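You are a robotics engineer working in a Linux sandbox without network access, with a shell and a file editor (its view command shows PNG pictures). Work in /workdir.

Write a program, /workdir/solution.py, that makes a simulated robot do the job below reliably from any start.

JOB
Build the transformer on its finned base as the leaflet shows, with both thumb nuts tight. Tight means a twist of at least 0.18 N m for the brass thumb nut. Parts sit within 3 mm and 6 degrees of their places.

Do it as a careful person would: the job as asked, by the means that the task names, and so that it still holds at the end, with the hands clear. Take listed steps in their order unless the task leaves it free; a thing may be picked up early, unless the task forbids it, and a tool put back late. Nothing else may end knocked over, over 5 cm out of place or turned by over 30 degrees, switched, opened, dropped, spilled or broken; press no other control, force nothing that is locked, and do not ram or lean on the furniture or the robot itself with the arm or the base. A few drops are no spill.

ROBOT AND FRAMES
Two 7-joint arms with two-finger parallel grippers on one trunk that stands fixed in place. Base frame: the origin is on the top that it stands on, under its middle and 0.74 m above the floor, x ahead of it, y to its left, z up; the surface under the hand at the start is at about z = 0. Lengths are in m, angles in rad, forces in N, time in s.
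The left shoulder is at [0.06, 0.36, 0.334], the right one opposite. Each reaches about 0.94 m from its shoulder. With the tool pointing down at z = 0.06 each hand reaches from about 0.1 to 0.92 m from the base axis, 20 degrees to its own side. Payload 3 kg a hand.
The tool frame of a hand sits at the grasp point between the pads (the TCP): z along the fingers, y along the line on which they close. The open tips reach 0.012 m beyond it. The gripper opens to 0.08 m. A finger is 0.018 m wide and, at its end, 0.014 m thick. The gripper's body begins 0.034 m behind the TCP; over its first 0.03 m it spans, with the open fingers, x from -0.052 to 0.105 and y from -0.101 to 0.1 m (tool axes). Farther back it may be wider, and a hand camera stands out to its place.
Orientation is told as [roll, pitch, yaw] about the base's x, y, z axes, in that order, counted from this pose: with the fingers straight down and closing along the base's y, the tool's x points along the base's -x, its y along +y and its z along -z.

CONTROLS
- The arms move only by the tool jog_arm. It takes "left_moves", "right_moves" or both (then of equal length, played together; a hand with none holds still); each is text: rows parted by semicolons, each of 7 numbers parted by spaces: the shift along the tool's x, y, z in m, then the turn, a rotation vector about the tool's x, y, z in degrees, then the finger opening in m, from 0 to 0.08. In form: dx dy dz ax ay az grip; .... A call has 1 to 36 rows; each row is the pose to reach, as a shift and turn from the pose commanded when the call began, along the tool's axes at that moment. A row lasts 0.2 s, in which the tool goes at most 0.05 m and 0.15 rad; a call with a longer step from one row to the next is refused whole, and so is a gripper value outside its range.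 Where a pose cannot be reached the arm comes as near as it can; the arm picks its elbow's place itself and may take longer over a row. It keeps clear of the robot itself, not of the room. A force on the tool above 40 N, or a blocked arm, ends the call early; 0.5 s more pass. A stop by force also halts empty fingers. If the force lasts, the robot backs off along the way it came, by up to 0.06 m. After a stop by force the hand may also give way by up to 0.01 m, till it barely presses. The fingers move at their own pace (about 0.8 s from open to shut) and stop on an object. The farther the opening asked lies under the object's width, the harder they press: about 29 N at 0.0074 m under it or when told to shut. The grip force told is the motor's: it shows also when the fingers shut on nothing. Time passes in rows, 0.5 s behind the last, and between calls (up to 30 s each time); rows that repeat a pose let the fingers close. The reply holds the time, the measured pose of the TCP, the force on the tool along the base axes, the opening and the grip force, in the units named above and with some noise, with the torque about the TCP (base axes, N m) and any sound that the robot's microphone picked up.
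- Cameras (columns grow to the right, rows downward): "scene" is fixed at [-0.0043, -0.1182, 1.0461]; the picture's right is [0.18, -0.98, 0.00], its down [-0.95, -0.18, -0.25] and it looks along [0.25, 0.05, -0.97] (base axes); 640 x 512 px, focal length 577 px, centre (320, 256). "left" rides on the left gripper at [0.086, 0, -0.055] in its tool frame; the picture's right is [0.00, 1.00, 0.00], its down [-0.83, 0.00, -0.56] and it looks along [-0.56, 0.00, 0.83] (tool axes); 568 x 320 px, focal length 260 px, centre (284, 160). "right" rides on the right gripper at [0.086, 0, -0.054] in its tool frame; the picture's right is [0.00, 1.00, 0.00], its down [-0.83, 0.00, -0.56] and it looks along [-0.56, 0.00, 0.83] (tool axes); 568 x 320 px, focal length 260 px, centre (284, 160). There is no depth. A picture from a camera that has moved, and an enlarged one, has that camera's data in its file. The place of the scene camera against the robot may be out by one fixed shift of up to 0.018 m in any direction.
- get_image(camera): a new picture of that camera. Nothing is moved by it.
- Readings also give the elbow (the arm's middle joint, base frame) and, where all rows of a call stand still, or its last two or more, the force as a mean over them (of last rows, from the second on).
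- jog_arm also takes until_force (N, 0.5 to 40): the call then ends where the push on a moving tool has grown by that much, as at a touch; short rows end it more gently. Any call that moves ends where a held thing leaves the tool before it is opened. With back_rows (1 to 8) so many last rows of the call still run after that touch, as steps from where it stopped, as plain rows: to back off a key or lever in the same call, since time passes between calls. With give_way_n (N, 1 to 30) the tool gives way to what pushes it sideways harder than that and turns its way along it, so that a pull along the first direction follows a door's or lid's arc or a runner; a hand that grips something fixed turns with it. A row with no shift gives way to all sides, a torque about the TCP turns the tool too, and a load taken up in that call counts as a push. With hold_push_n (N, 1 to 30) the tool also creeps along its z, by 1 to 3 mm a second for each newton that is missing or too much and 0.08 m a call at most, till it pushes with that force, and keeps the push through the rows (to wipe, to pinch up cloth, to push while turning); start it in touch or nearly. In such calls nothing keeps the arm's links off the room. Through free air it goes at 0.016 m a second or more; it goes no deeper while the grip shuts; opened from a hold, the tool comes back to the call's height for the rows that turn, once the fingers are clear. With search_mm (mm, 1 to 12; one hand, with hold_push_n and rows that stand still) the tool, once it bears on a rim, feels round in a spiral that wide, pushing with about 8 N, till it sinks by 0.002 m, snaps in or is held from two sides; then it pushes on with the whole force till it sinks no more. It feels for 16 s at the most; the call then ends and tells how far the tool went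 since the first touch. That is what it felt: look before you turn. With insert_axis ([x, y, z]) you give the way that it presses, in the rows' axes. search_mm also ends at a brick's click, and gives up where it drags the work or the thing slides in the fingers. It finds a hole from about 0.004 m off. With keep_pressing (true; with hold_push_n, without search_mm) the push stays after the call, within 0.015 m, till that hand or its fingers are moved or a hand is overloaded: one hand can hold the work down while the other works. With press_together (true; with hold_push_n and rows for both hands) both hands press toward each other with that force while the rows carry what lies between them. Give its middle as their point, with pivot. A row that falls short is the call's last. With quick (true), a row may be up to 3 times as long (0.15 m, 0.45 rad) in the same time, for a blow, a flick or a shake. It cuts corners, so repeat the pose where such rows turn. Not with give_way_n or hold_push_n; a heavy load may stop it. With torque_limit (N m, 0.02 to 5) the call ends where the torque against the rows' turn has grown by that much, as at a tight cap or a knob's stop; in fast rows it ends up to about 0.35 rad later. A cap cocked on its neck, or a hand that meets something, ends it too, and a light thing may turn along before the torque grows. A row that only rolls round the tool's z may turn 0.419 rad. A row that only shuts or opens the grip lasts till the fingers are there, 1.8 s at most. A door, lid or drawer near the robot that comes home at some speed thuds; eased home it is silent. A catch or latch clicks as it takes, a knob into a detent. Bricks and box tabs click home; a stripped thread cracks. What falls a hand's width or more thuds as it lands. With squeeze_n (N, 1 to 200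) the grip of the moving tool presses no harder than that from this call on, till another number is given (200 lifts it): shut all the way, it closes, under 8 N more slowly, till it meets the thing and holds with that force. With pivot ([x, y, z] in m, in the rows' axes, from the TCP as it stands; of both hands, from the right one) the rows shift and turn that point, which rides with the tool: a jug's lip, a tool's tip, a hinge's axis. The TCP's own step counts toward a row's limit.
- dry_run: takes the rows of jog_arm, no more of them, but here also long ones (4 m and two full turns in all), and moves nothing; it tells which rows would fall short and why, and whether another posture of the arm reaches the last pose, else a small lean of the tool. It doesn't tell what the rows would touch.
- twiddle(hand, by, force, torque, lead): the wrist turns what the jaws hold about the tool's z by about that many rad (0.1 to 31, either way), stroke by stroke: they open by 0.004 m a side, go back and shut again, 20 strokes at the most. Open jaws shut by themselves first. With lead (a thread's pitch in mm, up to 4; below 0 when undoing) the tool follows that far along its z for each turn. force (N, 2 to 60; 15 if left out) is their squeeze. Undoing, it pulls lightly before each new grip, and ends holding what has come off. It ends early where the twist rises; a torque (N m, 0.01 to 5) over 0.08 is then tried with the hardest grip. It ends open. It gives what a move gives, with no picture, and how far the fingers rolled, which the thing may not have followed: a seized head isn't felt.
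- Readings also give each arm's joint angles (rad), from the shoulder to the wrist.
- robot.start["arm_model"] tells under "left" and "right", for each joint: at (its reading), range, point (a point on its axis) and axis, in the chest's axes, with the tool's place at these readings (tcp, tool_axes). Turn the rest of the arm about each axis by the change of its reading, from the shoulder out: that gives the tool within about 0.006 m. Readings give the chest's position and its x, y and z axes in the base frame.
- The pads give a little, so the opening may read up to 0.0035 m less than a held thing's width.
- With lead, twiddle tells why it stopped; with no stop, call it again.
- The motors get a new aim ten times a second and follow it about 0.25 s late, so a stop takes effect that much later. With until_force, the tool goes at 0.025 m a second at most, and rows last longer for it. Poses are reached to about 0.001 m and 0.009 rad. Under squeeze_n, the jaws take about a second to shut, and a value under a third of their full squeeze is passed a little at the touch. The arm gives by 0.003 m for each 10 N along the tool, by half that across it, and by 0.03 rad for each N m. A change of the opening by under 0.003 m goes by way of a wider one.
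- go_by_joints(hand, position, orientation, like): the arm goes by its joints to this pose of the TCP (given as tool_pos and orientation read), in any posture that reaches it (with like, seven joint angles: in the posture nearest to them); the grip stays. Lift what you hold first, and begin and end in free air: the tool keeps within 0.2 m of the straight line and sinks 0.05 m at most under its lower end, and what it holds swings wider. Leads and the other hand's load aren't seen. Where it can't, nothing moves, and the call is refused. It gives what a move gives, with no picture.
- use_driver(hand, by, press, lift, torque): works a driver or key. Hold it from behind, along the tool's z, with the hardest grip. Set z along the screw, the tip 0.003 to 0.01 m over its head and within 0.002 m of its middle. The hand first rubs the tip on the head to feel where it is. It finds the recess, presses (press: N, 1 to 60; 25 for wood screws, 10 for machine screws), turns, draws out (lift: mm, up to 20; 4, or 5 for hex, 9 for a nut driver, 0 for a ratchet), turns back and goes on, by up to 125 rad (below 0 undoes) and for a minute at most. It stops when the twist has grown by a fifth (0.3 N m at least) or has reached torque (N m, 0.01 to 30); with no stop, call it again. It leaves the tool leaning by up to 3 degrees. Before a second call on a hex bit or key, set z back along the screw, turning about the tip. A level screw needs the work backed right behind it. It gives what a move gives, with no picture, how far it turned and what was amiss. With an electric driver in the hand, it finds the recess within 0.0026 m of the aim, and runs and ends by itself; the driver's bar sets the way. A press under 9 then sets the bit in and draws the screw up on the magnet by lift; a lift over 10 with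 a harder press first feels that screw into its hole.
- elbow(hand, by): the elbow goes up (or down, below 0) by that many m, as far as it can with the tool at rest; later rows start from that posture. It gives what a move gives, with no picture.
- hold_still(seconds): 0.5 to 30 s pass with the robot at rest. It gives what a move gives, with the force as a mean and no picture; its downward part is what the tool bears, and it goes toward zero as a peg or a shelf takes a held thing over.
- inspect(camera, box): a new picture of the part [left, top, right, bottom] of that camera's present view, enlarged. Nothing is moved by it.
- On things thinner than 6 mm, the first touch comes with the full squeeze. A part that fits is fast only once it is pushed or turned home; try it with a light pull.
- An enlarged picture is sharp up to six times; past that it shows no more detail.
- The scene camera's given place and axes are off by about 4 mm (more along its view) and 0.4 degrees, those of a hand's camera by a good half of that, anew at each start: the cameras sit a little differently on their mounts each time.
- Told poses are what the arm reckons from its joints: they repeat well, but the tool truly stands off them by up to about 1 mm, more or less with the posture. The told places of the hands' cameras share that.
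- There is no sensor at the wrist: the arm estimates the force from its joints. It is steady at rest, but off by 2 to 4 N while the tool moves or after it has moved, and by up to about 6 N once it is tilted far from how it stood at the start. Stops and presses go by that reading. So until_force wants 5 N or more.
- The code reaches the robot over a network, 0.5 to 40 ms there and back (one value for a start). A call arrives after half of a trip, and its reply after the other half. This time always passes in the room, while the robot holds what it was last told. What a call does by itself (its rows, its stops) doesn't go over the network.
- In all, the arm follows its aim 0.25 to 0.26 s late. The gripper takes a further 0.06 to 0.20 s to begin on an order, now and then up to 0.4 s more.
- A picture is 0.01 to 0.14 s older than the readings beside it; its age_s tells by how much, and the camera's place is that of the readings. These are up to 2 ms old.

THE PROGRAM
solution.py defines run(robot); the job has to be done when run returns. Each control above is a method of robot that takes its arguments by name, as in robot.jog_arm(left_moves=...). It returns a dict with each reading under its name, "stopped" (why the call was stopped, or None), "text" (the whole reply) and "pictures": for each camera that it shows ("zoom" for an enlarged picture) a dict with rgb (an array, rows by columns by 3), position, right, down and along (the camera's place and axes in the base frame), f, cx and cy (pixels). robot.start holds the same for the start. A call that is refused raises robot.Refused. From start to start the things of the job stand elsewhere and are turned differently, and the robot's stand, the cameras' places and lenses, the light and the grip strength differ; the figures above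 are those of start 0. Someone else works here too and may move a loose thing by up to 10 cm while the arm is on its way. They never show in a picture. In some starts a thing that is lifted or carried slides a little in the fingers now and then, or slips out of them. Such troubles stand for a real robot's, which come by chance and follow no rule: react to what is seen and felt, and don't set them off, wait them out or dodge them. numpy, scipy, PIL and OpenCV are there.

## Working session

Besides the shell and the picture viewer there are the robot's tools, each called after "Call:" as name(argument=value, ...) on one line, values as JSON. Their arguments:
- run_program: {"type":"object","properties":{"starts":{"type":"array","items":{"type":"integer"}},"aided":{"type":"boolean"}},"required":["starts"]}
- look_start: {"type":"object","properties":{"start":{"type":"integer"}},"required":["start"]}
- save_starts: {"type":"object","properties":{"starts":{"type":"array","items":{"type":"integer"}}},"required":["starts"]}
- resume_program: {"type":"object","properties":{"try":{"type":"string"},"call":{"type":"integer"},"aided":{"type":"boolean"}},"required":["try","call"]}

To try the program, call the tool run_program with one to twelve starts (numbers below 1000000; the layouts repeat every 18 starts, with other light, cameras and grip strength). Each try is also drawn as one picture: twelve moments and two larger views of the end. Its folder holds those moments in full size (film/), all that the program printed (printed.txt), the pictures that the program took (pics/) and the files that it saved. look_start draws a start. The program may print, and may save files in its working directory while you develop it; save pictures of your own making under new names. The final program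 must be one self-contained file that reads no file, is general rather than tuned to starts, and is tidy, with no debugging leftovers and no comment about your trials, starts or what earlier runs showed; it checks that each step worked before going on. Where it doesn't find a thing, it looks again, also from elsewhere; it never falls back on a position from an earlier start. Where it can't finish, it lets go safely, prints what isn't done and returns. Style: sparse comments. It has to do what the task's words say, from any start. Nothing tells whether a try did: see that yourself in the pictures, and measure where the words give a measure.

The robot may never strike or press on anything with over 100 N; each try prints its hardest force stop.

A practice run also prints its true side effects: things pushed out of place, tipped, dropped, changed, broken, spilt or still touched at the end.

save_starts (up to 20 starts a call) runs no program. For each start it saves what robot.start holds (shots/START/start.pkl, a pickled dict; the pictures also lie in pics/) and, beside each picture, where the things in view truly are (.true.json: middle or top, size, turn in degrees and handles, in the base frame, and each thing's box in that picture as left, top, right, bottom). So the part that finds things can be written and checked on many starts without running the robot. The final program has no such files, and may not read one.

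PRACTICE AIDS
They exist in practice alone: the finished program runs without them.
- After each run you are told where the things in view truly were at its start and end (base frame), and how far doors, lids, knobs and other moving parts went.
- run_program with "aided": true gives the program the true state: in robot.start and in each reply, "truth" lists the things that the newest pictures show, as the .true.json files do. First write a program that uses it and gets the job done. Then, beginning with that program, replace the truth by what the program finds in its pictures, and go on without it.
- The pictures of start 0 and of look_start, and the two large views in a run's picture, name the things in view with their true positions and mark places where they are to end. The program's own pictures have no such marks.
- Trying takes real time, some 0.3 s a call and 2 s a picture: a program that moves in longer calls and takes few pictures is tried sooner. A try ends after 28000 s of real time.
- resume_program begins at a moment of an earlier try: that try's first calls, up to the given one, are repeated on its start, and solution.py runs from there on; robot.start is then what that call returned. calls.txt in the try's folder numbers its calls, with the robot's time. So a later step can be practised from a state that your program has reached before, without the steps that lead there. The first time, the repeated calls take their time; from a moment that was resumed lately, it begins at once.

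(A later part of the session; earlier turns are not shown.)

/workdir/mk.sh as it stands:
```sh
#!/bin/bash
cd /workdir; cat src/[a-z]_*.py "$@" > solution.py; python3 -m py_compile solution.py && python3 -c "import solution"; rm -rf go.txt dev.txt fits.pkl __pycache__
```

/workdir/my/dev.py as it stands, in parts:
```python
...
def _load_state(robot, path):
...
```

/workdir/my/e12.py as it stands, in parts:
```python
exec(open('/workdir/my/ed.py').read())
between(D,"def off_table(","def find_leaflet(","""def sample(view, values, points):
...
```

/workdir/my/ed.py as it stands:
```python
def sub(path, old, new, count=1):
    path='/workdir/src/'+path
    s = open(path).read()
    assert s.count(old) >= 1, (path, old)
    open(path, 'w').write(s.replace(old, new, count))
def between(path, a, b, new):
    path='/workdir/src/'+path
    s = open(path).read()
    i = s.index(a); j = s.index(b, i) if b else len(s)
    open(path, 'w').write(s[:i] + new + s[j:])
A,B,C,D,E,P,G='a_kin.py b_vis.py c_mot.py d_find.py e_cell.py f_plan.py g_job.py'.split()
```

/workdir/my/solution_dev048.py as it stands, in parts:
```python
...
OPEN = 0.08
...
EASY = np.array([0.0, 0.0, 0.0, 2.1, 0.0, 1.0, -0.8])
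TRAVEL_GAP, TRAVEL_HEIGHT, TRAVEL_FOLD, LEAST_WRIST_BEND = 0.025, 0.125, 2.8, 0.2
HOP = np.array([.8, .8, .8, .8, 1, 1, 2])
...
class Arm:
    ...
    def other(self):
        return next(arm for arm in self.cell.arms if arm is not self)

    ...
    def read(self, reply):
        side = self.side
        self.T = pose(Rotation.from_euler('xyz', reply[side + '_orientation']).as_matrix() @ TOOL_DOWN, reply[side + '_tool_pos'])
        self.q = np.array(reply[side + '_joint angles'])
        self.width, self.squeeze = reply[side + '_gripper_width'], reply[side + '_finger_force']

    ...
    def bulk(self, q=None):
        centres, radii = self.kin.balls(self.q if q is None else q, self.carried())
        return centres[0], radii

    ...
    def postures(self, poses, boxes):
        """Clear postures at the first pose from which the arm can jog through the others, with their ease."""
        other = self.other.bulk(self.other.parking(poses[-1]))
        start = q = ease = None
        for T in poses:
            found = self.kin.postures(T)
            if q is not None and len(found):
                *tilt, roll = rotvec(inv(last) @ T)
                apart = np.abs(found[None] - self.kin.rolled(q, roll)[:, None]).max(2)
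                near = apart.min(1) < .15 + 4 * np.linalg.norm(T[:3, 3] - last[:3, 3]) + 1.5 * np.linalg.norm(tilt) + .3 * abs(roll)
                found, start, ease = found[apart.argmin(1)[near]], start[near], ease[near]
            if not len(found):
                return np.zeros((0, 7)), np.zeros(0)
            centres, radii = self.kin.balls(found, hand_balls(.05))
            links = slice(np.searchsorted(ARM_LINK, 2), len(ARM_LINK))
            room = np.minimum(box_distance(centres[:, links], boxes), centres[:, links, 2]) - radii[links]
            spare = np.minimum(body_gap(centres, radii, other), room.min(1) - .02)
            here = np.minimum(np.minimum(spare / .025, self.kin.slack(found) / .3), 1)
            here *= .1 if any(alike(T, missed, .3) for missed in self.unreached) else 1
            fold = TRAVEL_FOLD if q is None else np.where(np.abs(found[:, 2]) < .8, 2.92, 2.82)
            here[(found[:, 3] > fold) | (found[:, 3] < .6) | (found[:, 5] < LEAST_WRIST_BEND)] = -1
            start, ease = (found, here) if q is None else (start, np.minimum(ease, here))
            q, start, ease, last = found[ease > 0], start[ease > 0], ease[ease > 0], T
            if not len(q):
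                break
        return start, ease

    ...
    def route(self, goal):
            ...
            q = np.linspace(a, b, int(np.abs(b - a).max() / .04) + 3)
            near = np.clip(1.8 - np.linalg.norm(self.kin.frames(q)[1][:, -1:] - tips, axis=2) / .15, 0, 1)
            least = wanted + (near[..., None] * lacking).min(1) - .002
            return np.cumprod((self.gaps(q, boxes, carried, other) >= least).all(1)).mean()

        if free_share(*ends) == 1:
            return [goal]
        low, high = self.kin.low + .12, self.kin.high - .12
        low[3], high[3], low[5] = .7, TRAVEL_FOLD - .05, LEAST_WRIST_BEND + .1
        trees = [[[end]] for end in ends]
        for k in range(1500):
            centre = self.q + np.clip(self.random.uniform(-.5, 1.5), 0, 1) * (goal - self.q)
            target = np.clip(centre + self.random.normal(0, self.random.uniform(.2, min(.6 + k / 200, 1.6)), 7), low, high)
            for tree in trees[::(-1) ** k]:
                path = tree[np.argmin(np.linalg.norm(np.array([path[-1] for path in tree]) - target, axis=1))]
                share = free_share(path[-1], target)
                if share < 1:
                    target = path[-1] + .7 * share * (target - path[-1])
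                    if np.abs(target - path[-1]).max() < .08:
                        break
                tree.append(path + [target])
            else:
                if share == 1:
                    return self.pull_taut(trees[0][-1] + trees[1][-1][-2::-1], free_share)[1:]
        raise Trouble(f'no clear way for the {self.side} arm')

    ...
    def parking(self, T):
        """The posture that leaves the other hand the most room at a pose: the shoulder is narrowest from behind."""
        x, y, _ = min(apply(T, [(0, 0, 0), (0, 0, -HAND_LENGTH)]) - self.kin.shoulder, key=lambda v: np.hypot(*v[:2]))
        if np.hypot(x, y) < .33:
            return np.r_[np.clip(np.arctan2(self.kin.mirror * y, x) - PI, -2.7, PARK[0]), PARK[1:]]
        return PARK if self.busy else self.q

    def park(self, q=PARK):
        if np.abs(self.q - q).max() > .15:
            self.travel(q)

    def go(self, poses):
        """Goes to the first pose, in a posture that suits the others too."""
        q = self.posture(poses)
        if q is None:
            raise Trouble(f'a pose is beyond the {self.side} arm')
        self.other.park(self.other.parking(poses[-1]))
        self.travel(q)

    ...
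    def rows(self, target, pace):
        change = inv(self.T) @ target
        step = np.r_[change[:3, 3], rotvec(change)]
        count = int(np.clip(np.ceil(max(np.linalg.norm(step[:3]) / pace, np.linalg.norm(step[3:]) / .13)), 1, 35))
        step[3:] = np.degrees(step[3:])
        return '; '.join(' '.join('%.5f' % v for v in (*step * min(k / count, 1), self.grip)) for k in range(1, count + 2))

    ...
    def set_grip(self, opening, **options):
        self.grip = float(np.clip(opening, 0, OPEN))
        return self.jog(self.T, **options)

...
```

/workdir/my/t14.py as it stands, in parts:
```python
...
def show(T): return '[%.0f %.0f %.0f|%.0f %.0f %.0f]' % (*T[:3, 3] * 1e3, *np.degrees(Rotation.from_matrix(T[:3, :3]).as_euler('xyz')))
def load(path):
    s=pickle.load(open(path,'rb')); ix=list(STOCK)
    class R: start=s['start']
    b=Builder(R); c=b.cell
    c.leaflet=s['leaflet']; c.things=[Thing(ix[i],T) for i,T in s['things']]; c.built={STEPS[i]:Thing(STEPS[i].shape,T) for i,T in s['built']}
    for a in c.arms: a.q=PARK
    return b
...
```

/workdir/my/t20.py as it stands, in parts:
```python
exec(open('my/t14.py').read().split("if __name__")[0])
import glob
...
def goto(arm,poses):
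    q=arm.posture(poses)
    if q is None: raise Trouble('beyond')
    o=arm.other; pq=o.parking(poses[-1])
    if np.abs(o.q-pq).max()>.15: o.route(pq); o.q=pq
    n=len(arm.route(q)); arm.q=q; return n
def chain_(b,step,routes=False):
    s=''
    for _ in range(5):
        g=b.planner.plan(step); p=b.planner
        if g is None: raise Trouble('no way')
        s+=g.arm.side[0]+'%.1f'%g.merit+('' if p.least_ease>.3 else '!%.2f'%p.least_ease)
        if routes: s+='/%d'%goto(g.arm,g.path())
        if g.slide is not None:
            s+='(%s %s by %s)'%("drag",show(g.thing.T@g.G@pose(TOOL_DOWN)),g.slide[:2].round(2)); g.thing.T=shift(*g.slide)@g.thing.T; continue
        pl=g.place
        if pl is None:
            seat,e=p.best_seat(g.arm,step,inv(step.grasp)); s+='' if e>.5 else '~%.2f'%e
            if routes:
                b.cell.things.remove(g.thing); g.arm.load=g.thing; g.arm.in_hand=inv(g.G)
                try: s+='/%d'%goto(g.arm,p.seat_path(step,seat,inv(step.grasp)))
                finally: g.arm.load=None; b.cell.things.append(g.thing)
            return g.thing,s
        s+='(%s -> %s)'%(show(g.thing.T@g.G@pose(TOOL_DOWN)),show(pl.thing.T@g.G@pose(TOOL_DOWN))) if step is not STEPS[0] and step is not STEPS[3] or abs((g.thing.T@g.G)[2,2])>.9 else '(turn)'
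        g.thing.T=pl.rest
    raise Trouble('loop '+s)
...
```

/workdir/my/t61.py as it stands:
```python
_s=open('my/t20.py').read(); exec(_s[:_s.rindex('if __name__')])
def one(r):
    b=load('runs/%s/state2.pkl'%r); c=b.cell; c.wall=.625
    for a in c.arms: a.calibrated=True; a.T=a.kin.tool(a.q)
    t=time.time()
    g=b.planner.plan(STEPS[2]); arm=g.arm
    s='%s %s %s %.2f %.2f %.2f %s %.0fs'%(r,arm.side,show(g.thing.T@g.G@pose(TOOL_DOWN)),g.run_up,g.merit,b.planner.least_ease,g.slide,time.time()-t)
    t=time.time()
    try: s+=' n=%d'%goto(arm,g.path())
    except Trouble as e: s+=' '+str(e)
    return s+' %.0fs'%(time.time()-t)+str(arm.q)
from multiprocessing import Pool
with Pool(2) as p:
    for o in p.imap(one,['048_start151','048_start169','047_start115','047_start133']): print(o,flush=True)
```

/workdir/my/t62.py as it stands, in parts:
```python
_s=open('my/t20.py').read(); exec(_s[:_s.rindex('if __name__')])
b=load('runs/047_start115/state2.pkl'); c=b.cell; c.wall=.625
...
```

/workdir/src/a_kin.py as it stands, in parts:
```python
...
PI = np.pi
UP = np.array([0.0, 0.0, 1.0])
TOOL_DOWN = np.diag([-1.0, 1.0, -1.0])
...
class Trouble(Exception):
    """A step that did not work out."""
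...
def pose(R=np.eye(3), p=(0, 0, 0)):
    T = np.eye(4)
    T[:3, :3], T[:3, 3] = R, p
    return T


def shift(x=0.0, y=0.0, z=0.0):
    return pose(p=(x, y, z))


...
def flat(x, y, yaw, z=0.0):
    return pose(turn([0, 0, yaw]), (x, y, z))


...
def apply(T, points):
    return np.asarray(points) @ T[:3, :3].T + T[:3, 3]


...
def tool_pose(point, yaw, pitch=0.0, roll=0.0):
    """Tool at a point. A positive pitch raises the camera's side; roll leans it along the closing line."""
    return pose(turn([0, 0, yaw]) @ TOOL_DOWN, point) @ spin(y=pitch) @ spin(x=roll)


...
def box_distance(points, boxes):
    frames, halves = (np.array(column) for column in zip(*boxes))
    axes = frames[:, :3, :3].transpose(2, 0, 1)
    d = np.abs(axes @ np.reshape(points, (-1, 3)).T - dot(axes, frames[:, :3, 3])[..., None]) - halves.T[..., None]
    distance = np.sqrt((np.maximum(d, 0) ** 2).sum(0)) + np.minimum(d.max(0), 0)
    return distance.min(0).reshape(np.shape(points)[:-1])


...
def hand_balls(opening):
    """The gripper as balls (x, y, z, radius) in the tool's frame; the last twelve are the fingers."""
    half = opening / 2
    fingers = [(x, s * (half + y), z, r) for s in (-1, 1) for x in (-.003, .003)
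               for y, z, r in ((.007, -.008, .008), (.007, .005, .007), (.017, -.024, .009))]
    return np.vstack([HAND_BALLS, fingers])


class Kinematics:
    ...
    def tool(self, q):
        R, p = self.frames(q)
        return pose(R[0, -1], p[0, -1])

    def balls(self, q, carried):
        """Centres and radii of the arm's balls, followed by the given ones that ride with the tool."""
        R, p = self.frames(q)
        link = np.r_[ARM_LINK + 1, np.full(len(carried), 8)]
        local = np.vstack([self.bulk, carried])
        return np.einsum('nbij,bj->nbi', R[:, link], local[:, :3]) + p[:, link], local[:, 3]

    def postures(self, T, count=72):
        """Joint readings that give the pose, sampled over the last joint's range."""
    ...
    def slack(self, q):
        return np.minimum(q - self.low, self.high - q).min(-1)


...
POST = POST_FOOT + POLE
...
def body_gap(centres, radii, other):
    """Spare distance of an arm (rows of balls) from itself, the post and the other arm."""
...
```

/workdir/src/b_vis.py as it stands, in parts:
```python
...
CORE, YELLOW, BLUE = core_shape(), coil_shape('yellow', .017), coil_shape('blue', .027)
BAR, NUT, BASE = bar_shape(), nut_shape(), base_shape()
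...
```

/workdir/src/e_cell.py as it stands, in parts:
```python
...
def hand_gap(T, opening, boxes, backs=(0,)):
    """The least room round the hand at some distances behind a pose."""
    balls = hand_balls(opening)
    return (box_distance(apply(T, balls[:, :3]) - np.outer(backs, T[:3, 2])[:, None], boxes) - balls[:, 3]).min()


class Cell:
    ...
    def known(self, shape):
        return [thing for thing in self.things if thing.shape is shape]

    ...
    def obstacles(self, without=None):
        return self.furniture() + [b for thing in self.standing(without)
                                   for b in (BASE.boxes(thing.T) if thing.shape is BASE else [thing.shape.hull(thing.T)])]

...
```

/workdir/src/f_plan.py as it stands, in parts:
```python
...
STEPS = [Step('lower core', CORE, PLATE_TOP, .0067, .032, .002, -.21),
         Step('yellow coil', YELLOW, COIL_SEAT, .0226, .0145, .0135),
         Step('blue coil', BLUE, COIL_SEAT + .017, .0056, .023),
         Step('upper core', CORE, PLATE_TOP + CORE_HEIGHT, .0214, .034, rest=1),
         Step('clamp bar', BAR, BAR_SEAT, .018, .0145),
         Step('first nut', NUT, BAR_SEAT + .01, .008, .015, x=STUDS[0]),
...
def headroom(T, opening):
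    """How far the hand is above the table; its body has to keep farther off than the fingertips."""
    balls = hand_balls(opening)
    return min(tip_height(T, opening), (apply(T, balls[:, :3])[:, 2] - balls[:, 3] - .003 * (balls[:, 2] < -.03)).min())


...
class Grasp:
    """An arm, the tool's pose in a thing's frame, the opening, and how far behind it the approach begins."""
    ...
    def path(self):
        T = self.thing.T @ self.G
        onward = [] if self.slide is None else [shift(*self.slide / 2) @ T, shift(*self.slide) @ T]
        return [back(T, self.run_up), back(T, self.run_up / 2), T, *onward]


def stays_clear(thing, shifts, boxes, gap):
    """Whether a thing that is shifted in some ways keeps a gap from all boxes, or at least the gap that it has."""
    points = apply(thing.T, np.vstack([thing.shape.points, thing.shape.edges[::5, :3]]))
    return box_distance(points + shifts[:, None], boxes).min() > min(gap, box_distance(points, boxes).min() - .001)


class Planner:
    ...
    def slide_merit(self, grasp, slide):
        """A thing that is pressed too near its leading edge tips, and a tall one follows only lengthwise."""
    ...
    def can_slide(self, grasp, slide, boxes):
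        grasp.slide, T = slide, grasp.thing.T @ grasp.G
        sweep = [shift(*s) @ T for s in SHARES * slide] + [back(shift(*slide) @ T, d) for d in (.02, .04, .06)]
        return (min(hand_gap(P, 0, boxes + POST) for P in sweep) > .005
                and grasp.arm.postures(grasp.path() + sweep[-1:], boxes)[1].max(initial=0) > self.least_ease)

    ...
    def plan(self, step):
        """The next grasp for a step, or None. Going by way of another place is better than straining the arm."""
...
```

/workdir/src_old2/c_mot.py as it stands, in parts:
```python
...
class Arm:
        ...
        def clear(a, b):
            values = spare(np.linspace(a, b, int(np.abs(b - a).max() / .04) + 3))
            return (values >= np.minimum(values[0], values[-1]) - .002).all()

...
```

```bash
cd /workdir; cp -r src src_old8; python3 - <<'EOF'
exec(open('my/ed.py').read())
sub(C,"""            centre = self.q + np.clip(self.random.uniform(-.5, 1.5), 0, 1) * (goal - self.q)
            target = np.clip(centre + self.random.normal(0, self.random.uniform(.2, min(.6 + k / 200, 1.6)), 7), low, high)
""","""            centre, spread = self.q + np.clip(self.random.uniform(-.5, 1.5), 0, 1) * (goal - self.q), min(.6 + k / 200, 1.6)
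            if k > 200 and k % 3:
                centre, spread = trees[k % 2][self.random.integers(len(trees[k % 2]))][-1], .25
            target = np.clip(centre + self.random.normal(0, self.random.uniform(.3, 1) * spread, 7), low, high)
""")
sub(C,"range(1500)","range(3000)")
sub(C,"""        raise Trouble(f'no clear way for""","""        self.unreached.append(self.kin.tool(goal))
        raise Trouble(f'no clear way for""")
sub(C,"""            here = np.minimum(np.minimum(spare / .025, self.kin.slack(found) / .3), 1)
""","""            here = np.min([spare / .025, self.kin.slack(found) / .3, (found[:, 3] - STRETCHED) / .5], 0).clip(max=1)
""")
sub(C," | (found[:, 3] < .6) | "," | ")
sub(C,"TRAVEL_FOLD, LEAST_WRIST_BEND = 0.025, 0.125, 2.8, 0.2","TRAVEL_FOLD, STRETCHED, LEAST_WRIST_BEND = 0.025, 0.125, 2.8, 0.6, 0.2")
sub(C,"low[5] = .7, TRAVEL_FOLD","low[5] = STRETCHED + .1, TRAVEL_FOLD")
EOF
OMP_NUM_THREADS=1 timeout 550 python3 my/t61.py
```

```text
048_start151 right [24 112 45|-0 46 30] 0.14 0.98 0.15 [-0.079  0.014  0.   ] 25s n=2 0s[0.644 0.67  0.724 1.878 0.154 1.303 0.77 ]
048_start169 right [-22 100 45|0 46 120] 0.10 1.29 0.15 [ 0.039 -0.007  0.   ] 23s no clear way for the right arm 14s[-1.3  -0.3   0.    2.05  0.    1.6   0.  ]
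047_start115 right [-22 100 45|-0 46 120] 0.10 1.30 0.15 [ 0.039 -0.007  0.   ] 21s no clear way for the right arm 15s[-1.3  -0.3   0.    2.05  0.    1.6   0.  ]
047_start133 right [26 111 45|-0 46 30] 0.14 0.96 0.15 [-0.079  0.015  0.   ] 23s n=2 0s[0.782 0.607 0.563 1.875 0.257 1.324 0.691]
```

```bash
cd /workdir; python3 - <<'EOF'
exec(open('my/ed.py').read())
between(C,"            centre, spread = self.q + np.clip","            for tree in trees[::(-1) ** k]","""            centre = self.q + np.clip(self.random.uniform(-.5, 1.5), 0, 1) * (goal - self.q)
            target = np.clip(centre + self.random.normal(0, self.random.uniform(.2, min(.6 + k / 200, 1.6)), 7), low, high)
""")
sub(C,"range(3000)","range(1500)")
s=open('my/t20.py').read()
s=s.replace("""    for _ in range(5):
        g=b.planner.plan(step)""","""    for _ in range(7):
        g=b.planner.plan(step)""").replace("""        if routes: s+='/%d'%goto(g.arm,g.path())
""","""        if routes:
            p.tried.append((g.arm,g.thing.T@g.G))
            try: s+='/%d'%goto(g.arm,g.path())
            except Trouble: s+='/NOROUTE '; continue
            if g.slide is None: p.tried.clear()
""")
open('my/t20.py','w').write(s)
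EOF
cat > my/t61.py <<'EOF'
_s=open('my/t20.py').read(); exec(_s[:_s.rindex('if __name__')])
def one(r):
    b=load('runs/%s/state2.pkl'%r); c=b.cell; c.wall=.625
    for a in c.arms: a.calibrated=True; a.T=a.kin.tool(a.q)
    t=time.time()
    try: s=chain_(b,STEPS[2],True)[1]
    except Trouble as e: s=str(e)
    return r+' '+s+' %.0fs'%(time.time()-t)
from multiprocessing import Pool
with Pool(2) as p:
    for o in p.imap(one,['048_start151','048_start169','047_start115','047_start133']): print(o,flush=True)
EOF
OMP_NUM_THREADS=1 timeout 550 python3 my/t61.py
```

```text
048_start151 r1.0!0.15/2(drag [24 112 45|-0 46 30] by [-0.08  0.01])l1.2/3([-72 116 17|-0 43 147] -> [480 -300 17|-0 43 -168])r3.2/3/3 32s
048_start169 r1.3!0.15/NOROUTE r1.0!0.15/2(drag [22 110 45|-0 46 30] by [-0.04  0.01])l0.3!0.15/1([-31 105 27|0 60 147] -> [485 -299 27|0 60 -168])r3.2/2/3 51s
047_start115 r1.3!0.15/NOROUTE r1.0!0.15/2(drag [22 110 45|0 46 30] by [-0.04  0.01])l0.4!0.15/1([-35 107 27|0 60 147] -> [480 -300 27|0 60 -168])r3.2/2/3 49s
047_start133 r1.0!0.15/2(drag [26 111 45|-0 46 30] by [-0.08  0.01])l1.2/3([-70 115 17|-0 43 147] -> [440 -300 17|-0 43 -168])r3.3/3/2 29s
```

```bash
cd /workdir; cat > my/t62.py <<'EOF'
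_s=open('my/t20.py').read(); exec(_s[:_s.rindex('if __name__')])
b=load('runs/047_start115/state2.pkl'); c=b.cell; c.wall=.625; p=b.planner
for a in c.arms: a.calibrated=True; a.T=a.kin.tool(a.q)
th=c.known(BLUE)[0]; boxes=c.obstacles(th); arm=c.arms[1]
p.least_ease=.15
touches=p.touches(th,boxes)
for g in touches: print(g.arm.side,show(th.T@g.G@pose(TOOL_DOWN)),g.run_up,round(g.merit,2),round(float(p.slide_merit(g,np.array([.039,-.007,0]))[0]) if np.ndim(p.slide_merit(g,np.array([.039,-.007,0]))) else p.slide_merit(g,np.array([.039,-.007,0])),2),p.can_slide(g,np.array([.039,-.007,0]),boxes))
th.T=flat(.0436,.0919,np.radians(55.4))
print(chain_(b,STEPS[2],True)[1])
EOF
OMP_NUM_THREADS=1 timeout 550 python3 my/t62.py
```

```text
right [-5 123 45|0 32 30] 0.1 1.06 0.68 False
right [6 116 45|0 32 30] 0.1 1.04 0.64 False
right [-22 100 45|-0 46 120] 0.1 1.3 1.18 True
right [-12 93 45|-0 46 120] 0.1 1.37 1.25 False
right [1 84 45|-0 46 120] 0.1 0.99 -1.47 False
right [9 118 45|0 46 30] 0.06 1.07 0.42 False
right [22 110 45|0 46 30] 0.14 0.97 -0.42 False
r0.4/4([50 101 17|0 -26 -125] -> [282 290 17|0 -26 100])r3.5/2/1
```

```bash
cd /workdir; python3 - <<'EOF'
exec(open('my/ed.py').read())
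between(P,"        gap = hand_gap(T, opening, boxes + POST, (0, .015, .03, .045))","    def try_grasp","""        gap, options = hand_gap(T, opening, boxes + POST, (0, .015, .03, .045)), []
        for run_up in (.14, .1, .06) if gap > .003 else ():
            backs = np.arange(run_up, .005, -.01)
            lifts = .006 * UP - np.outer(backs, T[:3, 2])
            if hand_gap(T, OPEN, boxes + POST, backs[:-5]) > .008 and (not opening or stays_clear(thing, lifts, boxes + POST, .002)):
                grasp = Grasp(arm, thing, G, opening, run_up, min(gap, .015) * 40 + run_up * 3)
                ease = arm.postures(grasp.path(), boxes)[1].max(initial=0)
                grasp.merit += ease
                options += [grasp] if ease > self.least_ease else []
                if ease > .4:
                    break
        return max(options, key=lambda grasp: grasp.merit, default=None)

""")
EOF
OMP_NUM_THREADS=1 timeout 550 python3 my/t61.py
```

```text
048_start151 r1.1!0.15/2(drag [24 112 45|-0 46 30] by [-0.08  0.01])l1.2/3([-72 116 17|-0 43 147] -> [480 -300 17|-0 43 -168])r3.2/3/4 32s
048_start169 r1.4!0.15/NOROUTE r1.4!0.15/2(drag [-5 123 45|-0 32 30] by [ 0.04 -0.01])r0.9/2([44 93 17|0 -26 -123] -> [280 300 17|0 -26 102])r3.5/1/1 45s
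047_start115 r1.4!0.15/NOROUTE r1.4!0.15/2(drag [-5 123 45|0 32 30] by [ 0.04 -0.01])r0.8/2([44 92 17|0 -26 -123] -> [280 300 17|0 -26 102])r3.5/1/1 46s
047_start133 r1.0!0.15/2(drag [26 111 45|-0 46 30] by [-0.08  0.01])l1.2/3([-70 115 17|-0 43 147] -> [440 -300 17|-0 43 -168])r3.3/2/3 29s
```

```bash
cd /workdir; cat > my/t63.py <<'EOF'
_s=open('my/t20.py').read(); exec(_s[:_s.rindex('if __name__')])
b=load('runs/048_start143/state4.pkl'); c=b.cell; c.wall=.725; p=b.planner
for a in c.arms: a.calibrated=True; a.T=a.kin.tool(a.q)
for t in c.things: print(t.shape.name,show(t.T))
th=c.known(BAR)[0]; th.T=flat(.065,-.256,np.radians(-8))
boxes=c.obstacles(th)
p.least_ease=0
t=time.time()
touches=p.touches(th,boxes)
for g in touches: print(g.arm.side,show(th.T@g.G@pose(TOOL_DOWN)),g.run_up,round(g.merit,2))
print(time.time()-t)
try: print(chain_(b,STEPS[4],True)[1])
except Trouble as e: print(e)
print(time.time()-t)
EOF
OMP_NUM_THREADS=1 timeout 550 python3 my/t63.py
```

```text
base [264 57 -1|0 -0 14]
nut [211 -115 0|0 -0 0]
nut [317 -230 0|-0 -0 -0]
clamp bar [116 -253 0|0 -0 171]
4.475359678268433
no way
19.822879791259766
```

```bash
cd /workdir; cat > my/t63.py <<'EOF'
_s=open('my/t20.py').read(); exec(_s[:_s.rindex('if __name__')])
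b=load('runs/048_start143/state4.pkl'); c=b.cell; c.wall=.725; p=b.planner
for a in c.arms: a.calibrated=True; a.T=a.kin.tool(a.q)
th=c.known(BAR)[0]; th.T=flat(.065,-.256,np.radians(-8))
boxes=c.obstacles(th)
res=[]
for arm in c.arms:
  for pitch in (0,-.25,-.45,.3,.55,.8,1.05):
    for roll in (0,-.4,.4):
      for x in (.047,.054):
       for yaw in np.arange(12)*PI/6:
        pt=apply(th.T,(x,.004,.013))
        T=tool_pose(pt,yaw,pitch,roll)@shift(.009*np.sign(pitch),0,-.012)
        if headroom(T,0)<.004: continue
        q=arm.kin.postures(T)
        if not len(q): continue
        q=q[(q[:,3]<2.9)&(q[:,3]>.7)&(q[:,5]>.2)]
        if not len(q): continue
        cen,r=arm.kin.balls(q,hand_balls(0)); g=body_gap(cen,r,arm.other.bulk(arm.other.parking(T)))
        room=(np.minimum(box_distance(cen[:,16:35],boxes),cen[:,16:35,2])-r[16:35]).min(1)-.02
        g=np.minimum(g,room)
        res.append((g.max(),arm.side,pitch,roll,x,round(np.degrees(yaw)),q[g.argmax()].round(2)))
res.sort(key=lambda r:-r[0])
for s in ('left','right'):
    for r in [r for r in res if r[1]==s][:8]: print(r)
EOF
OMP_NUM_THREADS=1 timeout 550 python3 my/t63.py; grep -n "bar" runs/048_start143/printed.txt | head -5 | cut -c1-200; ls runs/048_start143/film | head -20
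```

```text
(np.float64(-0.0049492663649488705), 'left', 0.8, 0.4, 0.054, 30, array([1.16, 0.71, 0.28, 1.99, 2.05, 0.44, 0.05]))
(np.float64(-0.004989621014161144), 'left', 0.8, -0.4, 0.054, 90, array([-2.09, -0.74, -2.76,  1.97,  1.98,  0.39,  0.77]))
(np.float64(-0.005695386455388196), 'left', 0.8, 0.4, 0.054, 0, array([0.39, 1.16, 0.94, 2.03, 0.11, 0.29, 1.01]))
(np.float64(-0.005700945035462118), 'left', 0.8, -0.4, 0.054, 120, array([ 0.31,  1.27,  1.01,  2.02, -2.75,  0.51, -1.14]))
(np.float64(-0.0073244730755663845), 'left', 0.8, -0.4, 0.047, 90, array([1.1 , 0.72, 0.34, 1.98, 2.01, 0.41, 0.77]))
(np.float64(-0.007554674854772639), 'left', 0.8, 0.4, 0.047, 30, array([ 1.03,  0.74,  0.43,  1.98,  2.06,  0.36, -0.03]))
(np.float64(-0.007560141951565055), 'left', 0.55, -0.4, 0.054, 120, array([ 0.48,  1.1 ,  0.84,  1.92, -2.25,  0.26, -1.3 ]))
(np.float64(-0.0076105363540962395), 'left', 0.55, 0.4, 0.054, 0, array([0.83, 0.81, 0.62, 2.02, 0.86, 0.25, 0.53]))
(np.float64(-0.0039492663649489945), 'right', 0.8, 0.4, 0.054, 30, array([ 2.32,  0.59, -0.91,  2.88,  0.74,  1.03, -0.19]))
(np.float64(-0.003989621014161018), 'right', 0.8, -0.4, 0.054, 90, array([ 2.15,  0.49, -0.83,  2.9 ,  0.61,  0.95, -0.83]))
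(np.float64(-0.00469538645538807), 'right', 0.8, 0.4, 0.054, 0, array([-1.11, -0.57,  2.22,  2.88,  0.9 ,  1.11, -0.11]))
(np.float64(-0.004700945035462117), 'right', 0.8, -0.4, 0.054, 120, array([ 0.  ,  0.61,  0.95,  2.88, -0.94,  1.15,  0.13]))
(np.float64(-0.006324473075566384), 'right', 0.8, -0.4, 0.047, 90, array([ 2.54,  0.81, -1.02,  2.86,  0.95,  1.22, -1.06]))
(np.float64(-0.006554674854772638), 'right', 0.8, 0.4, 0.047, 30, array([-0.17, -1.49,  2.05,  2.8 ,  1.31,  1.88, -0.59]))
(np.float64(-0.007151809647328686), 'right', 0.8, -0.4, 0.047, 120, array([ 0.05,  0.59,  0.94,  2.89, -0.91,  1.13,  0.13]))
(np.float64(-0.007183522721925545), 'right', 0.8, 0.4, 0.047, 0, array([ 2.22,  0.71, -1.01,  2.88,  1.04,  1.25, -0.19]))
1:clamp bar: the clamp bar is not where it was
2:clamp bar: no way to take hold of it
3:clamp bar: no way to take hold of it
4:clamp bar: no way to take hold of it
5:clamp bar: no way to take hold of it
00_0s.png
01_37s.png
02_62s.png
03_97s.png
04_121s.png
05_172s.png
06_214s.png
07_345s.png
08_456s.png
09_636s.png
10_753s.png
11_879s.png
```

```bash
cd /workdir; grep -nE 'STATE|<< plan|!!|recognise#.*bar' runs/048_start143/dev.txt | cut -c1-170 | sed -n 1,30p; ls my/*.py | tr '\n' ' '; (OMP_NUM_THREADS=1 nohup python3 my/t20.py > my/t20.out 2>&1 &)
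```

```text
11:[19 13s]   recognise#8 clamp bar [ 128. -248.   10.] [116.2 -253.3 0.9|0.1 -0.0 170.8]
12:[19 13s] STATE state0 19
14:[19 13s] << plan ('left', '[215.6 393.6 0.0|-0.0 -0.0 136.1]', 'tool', '[219.1 397.2 22.5|0.0 51.6 46.1]', 0.14, 1.46, 'least', 0.4, None, ('[440.0 300.0 0.0|-0.0 -0.0
22:[37 38s] << plan ('left', '[215.6 393.6 0.0|-0.0 -0.0 136.1]', 'tool', '[219.1 397.2 22.5|0.0 51.6 46.1]', 0.14, 1.61, 'least', 0.4, None, ('[440.0 300.0 0.0|-0.0 -0.0
44:[59 73s] << plan ('left', '[439.6 298.6 0.0|-0.0 0.0 -178.9]', 'tool', '[441.6 298.7 32.0|-0.0 -12.0 -178.9]', 0.14, 3.51, 'least', 0.4, None, None) cpu 0.1
74:[87 110s] STATE state1 87
76:[87 110s] << plan ('right', '[179.9 188.2 0.0|-0.0 0.0 42.8]', 'tool', '[170.0 179.0 14.5|-0.0 0.0 42.8]', 0.14, 2.66, 'least', 0.4, None, None) cpu 0.1
84:[106 146s] << plan ('right', '[179.9 188.2 0.0|-0.0 0.0 42.8]', 'tool', '[170.0 179.0 14.5|-0.0 0.0 42.8]', 0.14, 2.91, 'least', 0.4, None, None) cpu 0.1
114:[129 175s] STATE state2 129
116:[129 175s] << plan ('right', '[306.3 199.7 0.0|0.0 0.0 93.5]', 'tool', '[306.3 199.7 23.0|-0.0 -0.0 -86.5]', 0.14, 3.51, 'least', 0.4, None, None) cpu 0.1
146:[155 206s] STATE state3 155
148:[155 206s] << plan ('right', '[314.2 -130.5 32.5|180.0 0.0 81.6]', 'tool', '[314.2 -130.5 34.0|-0.0 0.0 81.6]', 0.14, 3.34, 'least', 0.4, None, None) cpu 0.1
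178:[181 235s] STATE state4 181
180:[181 235s] << plan ('right', '[116.2 -253.3 0.0|0.0 -0.0 170.8]', 'tool', '[164.0 -263.8 27.8|-0.0 45.8 30.0]', 0.14, 1.31, 'least', 0.15, array([0.11, 0.08, 0.  ]), 
182:[185 269s]   recognise#72 clamp bar [ 116. -253.    5.] [114.4 -249.5 0.2|0.1 -0.1 171.0]
186:[189 271s]   recognise#75 clamp bar [  65. -253.   10.] [64.6 -256.1 -0.5|0.1 -0.1 172.2]
187:[189 271s] !! reach_for the clamp bar is not where it was
192:[192 274s] << plan None cpu 15.3
196:[242 357s] << plan None cpu 18.4
200:[287 438s] << plan None cpu 16.3
204:[333 510s] << plan None cpu 16.5
208:[378 585s] << plan None cpu 16.6
212:[424 658s] << plan None cpu 15.4
216:[470 734s] << plan None cpu 16.8
220:[516 806s] << plan None cpu 15.5
my/dev.py my/devlib.py my/e1.py my/e10.py my/e11.py my/e12.py my/e2.py my/e3.py my/e4.py my/e5.py my/e6.py my/e7.py my/e8.py my/e9.py my/ed.py my/fl.py my/k1.py my/k2.py my/k3.py my/k4.py my/k5.py my/k6.py my/m1.py my/m2.py my/m3.py my/m4.py my/m5.py my/m6.py my/meas.py my/mont.py my/p1.py my/p2.py my/p3.py my/p4.py my/p5.py my/p6.py my/p7.py my/p8.py my/p9.py my/p_survey.py my/replay.py my/showlog.py my/solution_dev048.py my/t1.py my/t10.py my/t11.py my/t12.py my/t13.py my/t14.py my/t15.py my/t16.py my/t17.py my/t18.py my/t19.py my/t2.py my/t20.py my/t21.py my/t22.py my/t23.py my/t24.py my/t25.py my/t26.py my/t27.py my/t28.py my/t3.py my/t30.py my/t31.py my/t32.py my/t33.py my/t34.py my/t35.py my/t36.py my/t37.py my/t38.py my/t39.py my/t4.py my/t40.py my/t41.py my/t42.py my/t43.py my/t44.py my/t44b.py my/t44c.py my/t45.py my/t46.py my/t47.py my/t48.py my/t49.py my/t5.py my/t50.py my/t51.py my/t52.py my/t6.py my/t60.py my/t61.py my/t62.py my/t63.py my/t7.py my/t8.py my/t9.py my/v1.py my/v2.py 
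```

```bash
cd /workdir; cat > my/e13.py <<'EOF'
def run(robot):
    b = _load_state(robot, '/workdir/runs/048_start143/state4.pkl'); c = b.cell
    for arm in c.arms[::-1]:
        for yaw, pitch in ((30, .8), (60, .55)):
            def at(d, z): 
                return tool_pose((.06 + d * np.cos(np.radians(60)), -.36 + d * np.sin(np.radians(60)), z), np.radians(yaw), pitch)
            try: arm.go([at(.2, .06), at(.17, .04)])
            except Trouble as e: print(arm.side, e); continue
            arm.set_grip(0)
            for d in (.14, .125, .115, .105, .095, .085):
                r = robot.dry_run(**{arm.side + '_moves': arm.rows(at(d, .022), .02)})
                q = arm.kin.postures(at(d, .022)); cen, rad = arm.kin.balls(q, hand_balls(0))
                print(arm.side, yaw, pitch, d, 'model %.3f' % body_gap(cen, rad, arm.other.bulk()).max(), r['text'][:260].replace('\n', ' | '))
        arm.park()
EOF
./mk.sh my/dev.py my/e13.py
```

```text
(no output)
```

Call:
resume_program(try="048_start143", call=181)

```text
start 143: the program ran to its end; ended at 287 s after 41 calls; force stops 0; side effects: none; picture: runs/052_start143/film.png
truly, at the start (base frame, m): 
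truly, at the end (base frame, m): transformer base middle [0.263, 0.057, 0.055], turned 14.0 degrees; ferrite core middle [0.263, 0.057, 0.042], turned -166.0 degrees; wound coil middle [0.263, 0.057, 0.045], turned 14.0 degrees; wound coil middle [0.263, 0.057, 0.067], turned 14.0 degrees; ferrite core middle [0.263, 0.056, 0.075], turned -166.0 degrees; clamp bar middle [0.065, -0.256, 0.005], turned -7.0 degrees; brass thumb nut middle [0.21, -0.111, 0.008], turned 25.0 degrees; brass thumb nut middle [0.315, -0.225, 0.008], turned 12.0 degrees
es the last pose from here; it does with the tool turned by [-0.209, 0.087, 0.14] rad about the base axes)
left 30 0.8 0.115 model -0.018 left hand would fall short: row 4, 5, 6 (row 4: the arm would meet the robot's body; short by 0.007 m and 0.0 rad; no clear posture reaches the last pose from here; it does with the tool turned by [-0.209, 0.087, 0.14] rad about the base axes)
left 30 0.8 0.105 model -0.028 left hand would fall short: row 5, 6, 7 (row 5: the arm would meet the robot's body; short by 0.018 m and 0.0 rad; no clear posture reaches the last pose from here; it does with the tool turned by [-0.262, 0.454, 0.0] rad about the base axes)
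left 30 0.8 0.095 model -0.037 left hand would fall short: row 4, 5, 6, 7 (row 4: the arm would meet the robot's body; short by 0.008 m and 0.0 rad; no clear posture reaches the last pose from here)
left 30 0.8 0.085 model -0.047 left hand would fall short: row 4, 5, 6, 7, 8 (row 4: the arm would meet the robot's body; short by 0.004 m and 0.0 rad; no clear posture reaches the last pose from here)
left 60 0.55 0.14 model -0.024 left hand would fall short: row 3, 4, 5 (row 3: the arm would meet the robot's body; short by 0.008 m and 0.0 rad; no clear posture reaches the last pose from here; it does with the tool turned by [-0.227, 0.14, 0.0] rad about the base axes)
left 60 0.55 0.125 model -0.039 left hand would fall short: row 3, 4, 5, 6 (row 3: the arm would meet the robot's body; short by 0.007 m and 0.0 rad; no clear posture reaches the last pose from here; it does with the tool turned by [-0.471, -0.087, 0.192] rad about the base axes)
left 60 0.55 0.115 model -0.049 left hand would fall short: row 3, 4, 5, 6 (row 3: the arm would meet the robot's body; short by 0.014 m and 0.0 rad; no clear posture reaches the last pose from here; it does with the tool turned by [-0.454, 0.262, 0.0] rad about the base axes)
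left 60 0.55 0.105 model -0.059 left hand would fall short: row 3, 4, 5, 6, 7 (row 3: the arm would meet the robot's body; short by 0.01 m and 0.0 rad; no clear posture reaches the last pose from here)
left 60 0.55 0.095 model -0.068 left hand would fall short: row 3, 4, 5, 6, 7 (row 3: the arm would meet the robot's body; short by 0.015 m and 0.0 rad; no clear posture reaches the last pose from here)
left 60 0.55 0.085 model -0.077 left hand would fall short: row 3, 4, 5, 6, 7, 8 (row 3: the arm would meet the robot's body; short by 0.011 m and 0.0 rad; no clear posture reaches the last pose from here)
```

```bash
cd /workdir; cut -c1-150 runs/052_start143/printed.txt | head -16; cat my/t20.out | cut -c1-330
```

```text
right 30 0.8 0.14 model 0.007 every row is in reach
right 30 0.8 0.125 model -0.008 right hand would fall short: row 5, 6 (row 5: the arm would meet the robot's body; short by 0.016 m and 0.0 rad; no cl
right 30 0.8 0.115 model -0.017 right hand would fall short: row 4, 5, 6 (row 4: the arm would meet the robot's body; short by 0.015 m and 0.0 rad; no
right 30 0.8 0.105 model -0.027 right hand would fall short: row 4, 5, 6, 7 (row 4: the arm would meet the robot's body; short by 0.013 m and 0.0 rad;
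right 30 0.8 0.095 model -0.036 right hand would fall short: row 4, 5, 6, 7 (row 4: the arm would meet the robot's body; short by 0.009 m and 0.0 rad;
right 30 0.8 0.085 model -0.046 right hand would fall short: row 4, 5, 6, 7, 8 (row 4: the arm would meet the robot's body; short by 0.017 m and 0.0 r
right a pose is beyond the right arm
left 30 0.8 0.14 model 0.006 every row is in reach
left 30 0.8 0.125 model -0.009 left hand would fall short: row 5, 6 (row 5: the arm would meet the robot's body; short by 0.015 m and 0.0 rad; no clea
left 30 0.8 0.115 model -0.018 left hand would fall short: row 4, 5, 6 (row 4: the arm would meet the robot's body; short by 0.007 m and 0.0 rad; no c
left 30 0.8 0.105 model -0.028 left hand would fall short: row 5, 6, 7 (row 5: the arm would meet the robot's body; short by 0.018 m and 0.0 rad; no c
left 30 0.8 0.095 model -0.037 left hand would fall short: row 4, 5, 6, 7 (row 4: the arm would meet the robot's body; short by 0.008 m and 0.0 rad; n
left 30 0.8 0.085 model -0.047 left hand would fall short: row 4, 5, 6, 7, 8 (row 4: the arm would meet the robot's body; short by 0.004 m and 0.0 rad
left 60 0.55 0.14 model -0.024 left hand would fall short: row 3, 4, 5 (row 3: the arm would meet the robot's body; short by 0.008 m and 0.0 rad; no c
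left 60 0.55 0.125 model -0.039 left hand would fall short: row 3, 4, 5, 6 (row 3: the arm would meet the robot's body; short by 0.007 m and 0.0 rad; 
left 60 0.55 0.115 model -0.049 left hand would fall short: row 3, 4, 5, 6 (row 3: the arm would meet the robot's body; short by 0.014 m and 0.0 rad; 
0: r3.1/2/3 | r2.0/2([262 293 14|0 0 140] -> [440 300 14|0 0 140])l3.3/2/2 | l3.5/1/1 | l3.5/1/1 | r1.3/1([217 -516 17|0 32 -24] -> [280 50 17|0 32 -24])l3.3/4/2 | l3.0/1/2 | l1.6/1([324 -415 17|0 17 114] -> [280 50 17|0 17 -156])l3.5/1/1 13s
1: r2.0/2([189 60 23|0 0 -163] -> [280 -0 23|0 0 -163])l3.3/2/1 | l3.5/1/1 | l3.5/2/1 | l3.4/2/1 | l3.5/1/1 | l3.5/2/1 | l2.8/2/1 4s
2: r1.8/2([400 299 23|-0 0 -82] -> [320 350 23|-0 0 8])r3.5/2/1 | r3.5/1/1 | r2.0/1([209 272 17|-0 -14 109] -> [200 150 17|-0 -14 109])r3.5/1/1 | r3.5/2/3 | r1.3/2([360 31 17|-0 32 -4] -> [285 -0 17|-0 32 -4])r3.5/2/2 | r3.5/2/2 | l3.3/2/2 10s
3: l1.2/1(turn)l3.3/2/5 | r1.5!0.15/2(drag [137 236 34|0 -14 150] by [0.11 0.07])r3.3/2/2 | r3.5/1/1 | l2.0/4([215 -165 23|0 0 92] -> [440 -300 23|0 0 137])r3.3/1/1 | r2.0!0.15/1(drag [337 62 25|0 0 30] by [-0.03 -0.03])r3.5/2/2 | l1.8/2([338 -203 14|0 0 126] -> [280 -50 14|0 0 126])r3.3/3/2 | l1.1!0.15/4(drag [6 -166 34|0 32 60
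4: l2.7/2/2 | r1.9/1([210 54 14|0 0 176] -> [280 50 14|0 0 176])l3.3/2/1 | r2.1/2([311 280 17|0 0 -123] -> [360 100 17|0 0 -78])l3.3/2/1 | l3.1/1/1 | l1.3/1([484 -267 17|0 17 149] -> [281 45 17|0 17 -76])l3.5/1/1 | l3.5/2/1 | l3.3/2/1 7s
5: r2.7/2/2 | r3.3/2/2 | r2.8/1/1 | r3.5/1/1 | r3.5/1/1 | l1.8/2([285 -222 15|-0 0 -90] -> [320 -0 14|-0 0 -90])r3.3/1/2 | l1.6/2([308 -398 16|-0 -14 -90] -> [320 -0 16|-0 -14 90])r3.3/2/1 15s
6: r3.0/2/1 | r2.8/1/1 | r1.6/1([130 221 17|-0 -14 112] -> [324 340 17|-0 -14 112])r3.5/1/1 | l2.0/2([307 -179 23|0 0 90] -> [320 -100 23|0 0 135])r3.3/2/1 | l1.6/2([137 -158 14|0 0 -93] -> [320 -100 14|0 0 -48])r3.3/2/1 | r3.5/1/1 | r3.1/2/2 19s
7: r3.3/4/1 | r3.5/2/1 | r1.4!0.15/NOROUTE r1.3!0.15/2(drag [-3 122 45|0 32 30] by [ 0.04 -0.01])r0.5/2([51 101 17|0 -26 -123] -> [282 290 17|0 -26 102])r3.5/2/1 | l1.9/4([141 -87 22|0 0 164] -> [280 -50 22|0 0 -16])r3.2/3/1 | l0.3!0.15/3([52 -169 17|0 17 103] -> [243 -46 17|0 17 -122])r3.3/3/2 | r1.5/2([425 -212 17|0 -26 83] ->
8: l3.2/2/1 | r3.3/2/1 | r3.1/1/2 | r3.5/2/2 | r1.1/2([185 22 17|0 43 84] -> [205 49 17|0 43 -6])r3.5/2/1 | r3.5/1/1 | r3.5/2/2 8s
9: l3.3/2/1 | l3.5/1/1 | l3.5/1/1 | l3.5/1/2 | l3.5/1/1 | l3.5/1/2 | l3.5/1/1 3s
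10: l1.5/2([215 -171 23|0 -26 -173] -> [395 -246 18|0 53 142])r1.5/1([400 -250 17|0 -26 142] -> [480 -254 19|-0 53 -83])r3.5/3/1 | r3.5/1/1 | r2.1/1([240 322 17|0 -14 -171] -> [280 200 17|0 -14 -171])r3.5/1/2 | r1.1!0.15/2(drag [91 10 50|0 46 30] by [-0.02  0.08])r1.3/1(turn)r1.3/2([280 200 17|0 -14 57] -> [281 247 21|0 56 -78])
11: l2.9/2/1 | r3.3/2/1 | r1.9/2([175 86 17|0 -26 -115] -> [280 200 17|0 -26 -115])r3.5/2/1 | r3.4/3/2 | l1.1/3([80 -154 17|0 17 73] -> [480 -250 17|0 17 73])l3.5/2/2 | l3.5/1/1 | l3.5/2/2 12s
12: l3.3/2/1 | r3.2/2/2 | r2.1/1([244 315 17|0 -14 131] -> [280 200 17|0 -14 131])r3.5/1/2 | l3.3/2/2 | l3.5/2/2 | l3.2/1/1 | l2.7/2/2 9s
13: r3.1/1/1 | r3.5/1/2 | r1.9/1([309 388 17|0 -14 51] -> [320 250 17|0 -14 51])r3.5/1/2 | r3.5/1/1 | l0.6/2([177 -218 16|0 -14 -155] -> [364 -180 16|0 -14 -155])l3.5/1/2 | l3.5/1/1 | l3.5/2/2 8s
14: l3.2/3/2 | l3.4/1/3 | r2.1/2([294 238 17|0 0 -129] -> [440 300 17|0 0 -129])l3.3/2/3 | l3.5/1/1 | r1.6/2([244 111 14|0 0 72] -> [200 -0 14|0 0 162])l3.0/2/3 | l3.5/2/1 | l1.8/2([293 -47 16|0 -14 -79] -> [360 -0 16|0 -14 -79])l3.5/1/2 15s
15: r2.9/2/2 | r3.4/2/2 | r2.1/3([509 245 17|0 0 -60] -> [355 151 17|0 0 -15])r3.5/2/2 | r3.5/1/1 | l3.3/2/1 | l3.5/1/1 | l1.8/1([181 -249 16|0 -14 -150] -> [240 -200 16|0 -14 -150])l3.5/1/2 14s
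16: r3.3/2/1 | r3.5/1/1 | r2.1/2([348 383 17|0 -14 44] -> [360 300 17|0 -14 44])r3.5/1/1 | r3.2/1/1 | l1.2/2([204 -211 17|-0 -26 -65] -> [325 -202 17|0 -26 160])l3.3/2/2 | l3.5/3/3 | l2.0/1([218 -78 14|0 0 -139] -> [360 -50 14|0 0 -139])r3.3/2/1 11s
17: l1.5/1(turn)l3.5/1/2 | r1.8/2([176 195 15|0 0 133] -> [280 350 14|0 0 -137])r3.5/2/2 | r3.5/1/1 | r3.4/2/2 | r1.4!0.15/2(drag [161 -259 28|0 46 30] by [0.11 0.08])l3.2/2/2 | l3.5/2/1 | l3.4/1/3 45s
```

```bash
cd /workdir; grep -c FAIL my/t20.out; cat my/t50.py | head -30; python3 my/t50.py 048 | cut -c1-220
```

```text
0
import re,glob,sys
for r in sorted(sum((glob.glob('runs/%s_*'%p) for p in sys.argv[1:]),[])):
    s=''
    for l in open(r+'/dev.txt'):
        if 'STATE state' in l and int(l.split('state')[1][0])>4: s+=' |'
        if '] NUT' in l: s+=' '+re.findall(r'-?\d+\.\d',l.split('NUT')[1])[2]
        if 'WRUNG' in l: s+=' W%.2f'%float(l.split()[-1])
        if '>> wring' in l: s+=' w'
    print(r[5:],s)
048_start112  | 5.3 4.7 4.0 3.2 2.4 1.6 0.8 | 5.2 4.5 3.8 2.9 2.3 1.4 0.7 0.0 w -0.7 W0.30 | 0.8 0.9 0.3 w 0.5 W0.19 | 0.5 0.4
048_start113  | 5.1 4.4 3.7 2.9 2.1 1.4 | 5.6 5.1 4.0 3.3 2.6 1.8 0.8 0.4 w -0.1 W0.21 | 1.2 0.7 -0.2 w -0.1 W0.21 | 0.5 0.5
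048_start123  | 5.4 4.5 3.9 3.1 2.3 1.6 0.9 | 5.7 4.9 4.1 3.4 2.6 1.9 1.1 0.3 w -0.2 W0.30 | 0.6 0.7 -0.2 w 0.4 W0.26 | -0.2 -0.3
048_start124  | 5.4 4.6 3.8 3.1 2.4 1.6 0.9 | 4.9 4.1 3.2 2.5 1.7 0.8 -0.0 w 0.6 W0.14 -0.8 w -0.8 W0.20 | 1.2 0.7 -0.1 w 0.0 W0.23 | 0.3 0.4
048_start127  | 5.6 4.8 4.0 3.3 2.5 1.9 1.1 | 4.6 3.7 3.0 2.3 1.7 0.9 0.2 w -0.1 W0.08 -0.9 w -0.7 W0.29 | 0.7 0.7 0.4 w 0.4 W0.25 | 0.2 -0.1
048_start129  | 5.7 4.9 4.0 3.1 2.2 1.4 | 5.7 5.1 4.3 3.5 2.8 1.9 1.2 0.6 -0.0 w 0.1 W0.30 | 0.9 0.2 w -0.1 W0.22 | 0.1 -0.0
048_start131  | 5.0 4.3 3.6 2.8 2.0 1.3 | 6.1 5.4 4.6 3.8 3.0 2.5 1.3 0.6 0.8 w 0.2 W0.36 | 1.3 0.7 -0.2 w -0.6 W0.21 | -0.3 -0.4
048_start136  | 5.2 5.0 4.2 3.0 2.4 1.6 1.3 | 5.5 4.7 3.8 2.9 2.0 1.5 0.5 w -0.1 W0.32 | 1.0 1.1 0.5 w 0.1 W0.26 | 0.2 -0.3
048_start143 
048_start145  | 5.4 4.9 4.1 3.2 2.6 1.8 1.1 | 5.4 4.6 3.8 3.1 2.5 1.6 0.9 0.2 w -0.2 W0.24 | 1.2 0.4 w 0.1 W0.25 | -0.3 -0.1
048_start151  | 5.5 4.8 3.9 3.2 2.5 1.7 1.0 | 5.9 4.9 4.4 3.7 3.1 2.0 1.4 0.7 0.2 w 0.0 W0.30 | 1.8 -0.0 w -0.2 W0.17 -0.6 w -0.8 W0.22 | 0.9 0.1
048_start169  | 6.4 5.6 5.6 5.3 3.7 3.4 2.5 1.6 2.7 1.3 0.3 -0.3 | 5.6 4.9 4.4 3.6 2.6 3.5 1.9 3.2 1.8 3.0 1.5 2.5 1.4 1.9 3.0 1.3 0.7 0.2 w 1.2 W0.20 | -0.1 -0.6 w -0.7 W0.33 | 1.2 0.7
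```

```bash
cd /workdir; grep -l twiddle my/*.py src_old*/*.py | tr '\n' ' '; echo; grep -rhi "twist" runs/0[0-3]*/printed.txt runs/0[0-3]*/dev.txt 2>/dev/null | grep -v TWIST | sed -E 's/^\[[0-9]+ [0-9]+s\] //; s/time: [0-9.]+//' | cut -c1-330 | sed -E 's/[0-9]+\.[0-9]+/N/g' | sort | uniq -c | sort -rn | head -12
```

```text
my/dev.py my/p2.py my/p4.py my/solution_dev048.py src_old1/f_job.py 
      1 left twiddle advance<carry_out {'by': N, 'force': 15, 'torque': N, 'lead': N} p [ N -N  N]  w N F [ N -N  N] the twist at the wrist rose to the torque asked for 
      1 TEXT  | fingers rolled: N | strokes: 3 | stopped: the twist at the wrist rose to the torque asked for
      1 REPLY {'stopped': 'the twist at the wrist rose to the torque asked for', 'time': N, 'fingers rolled': N, 'strokes': 3} [N, N, -N]
```

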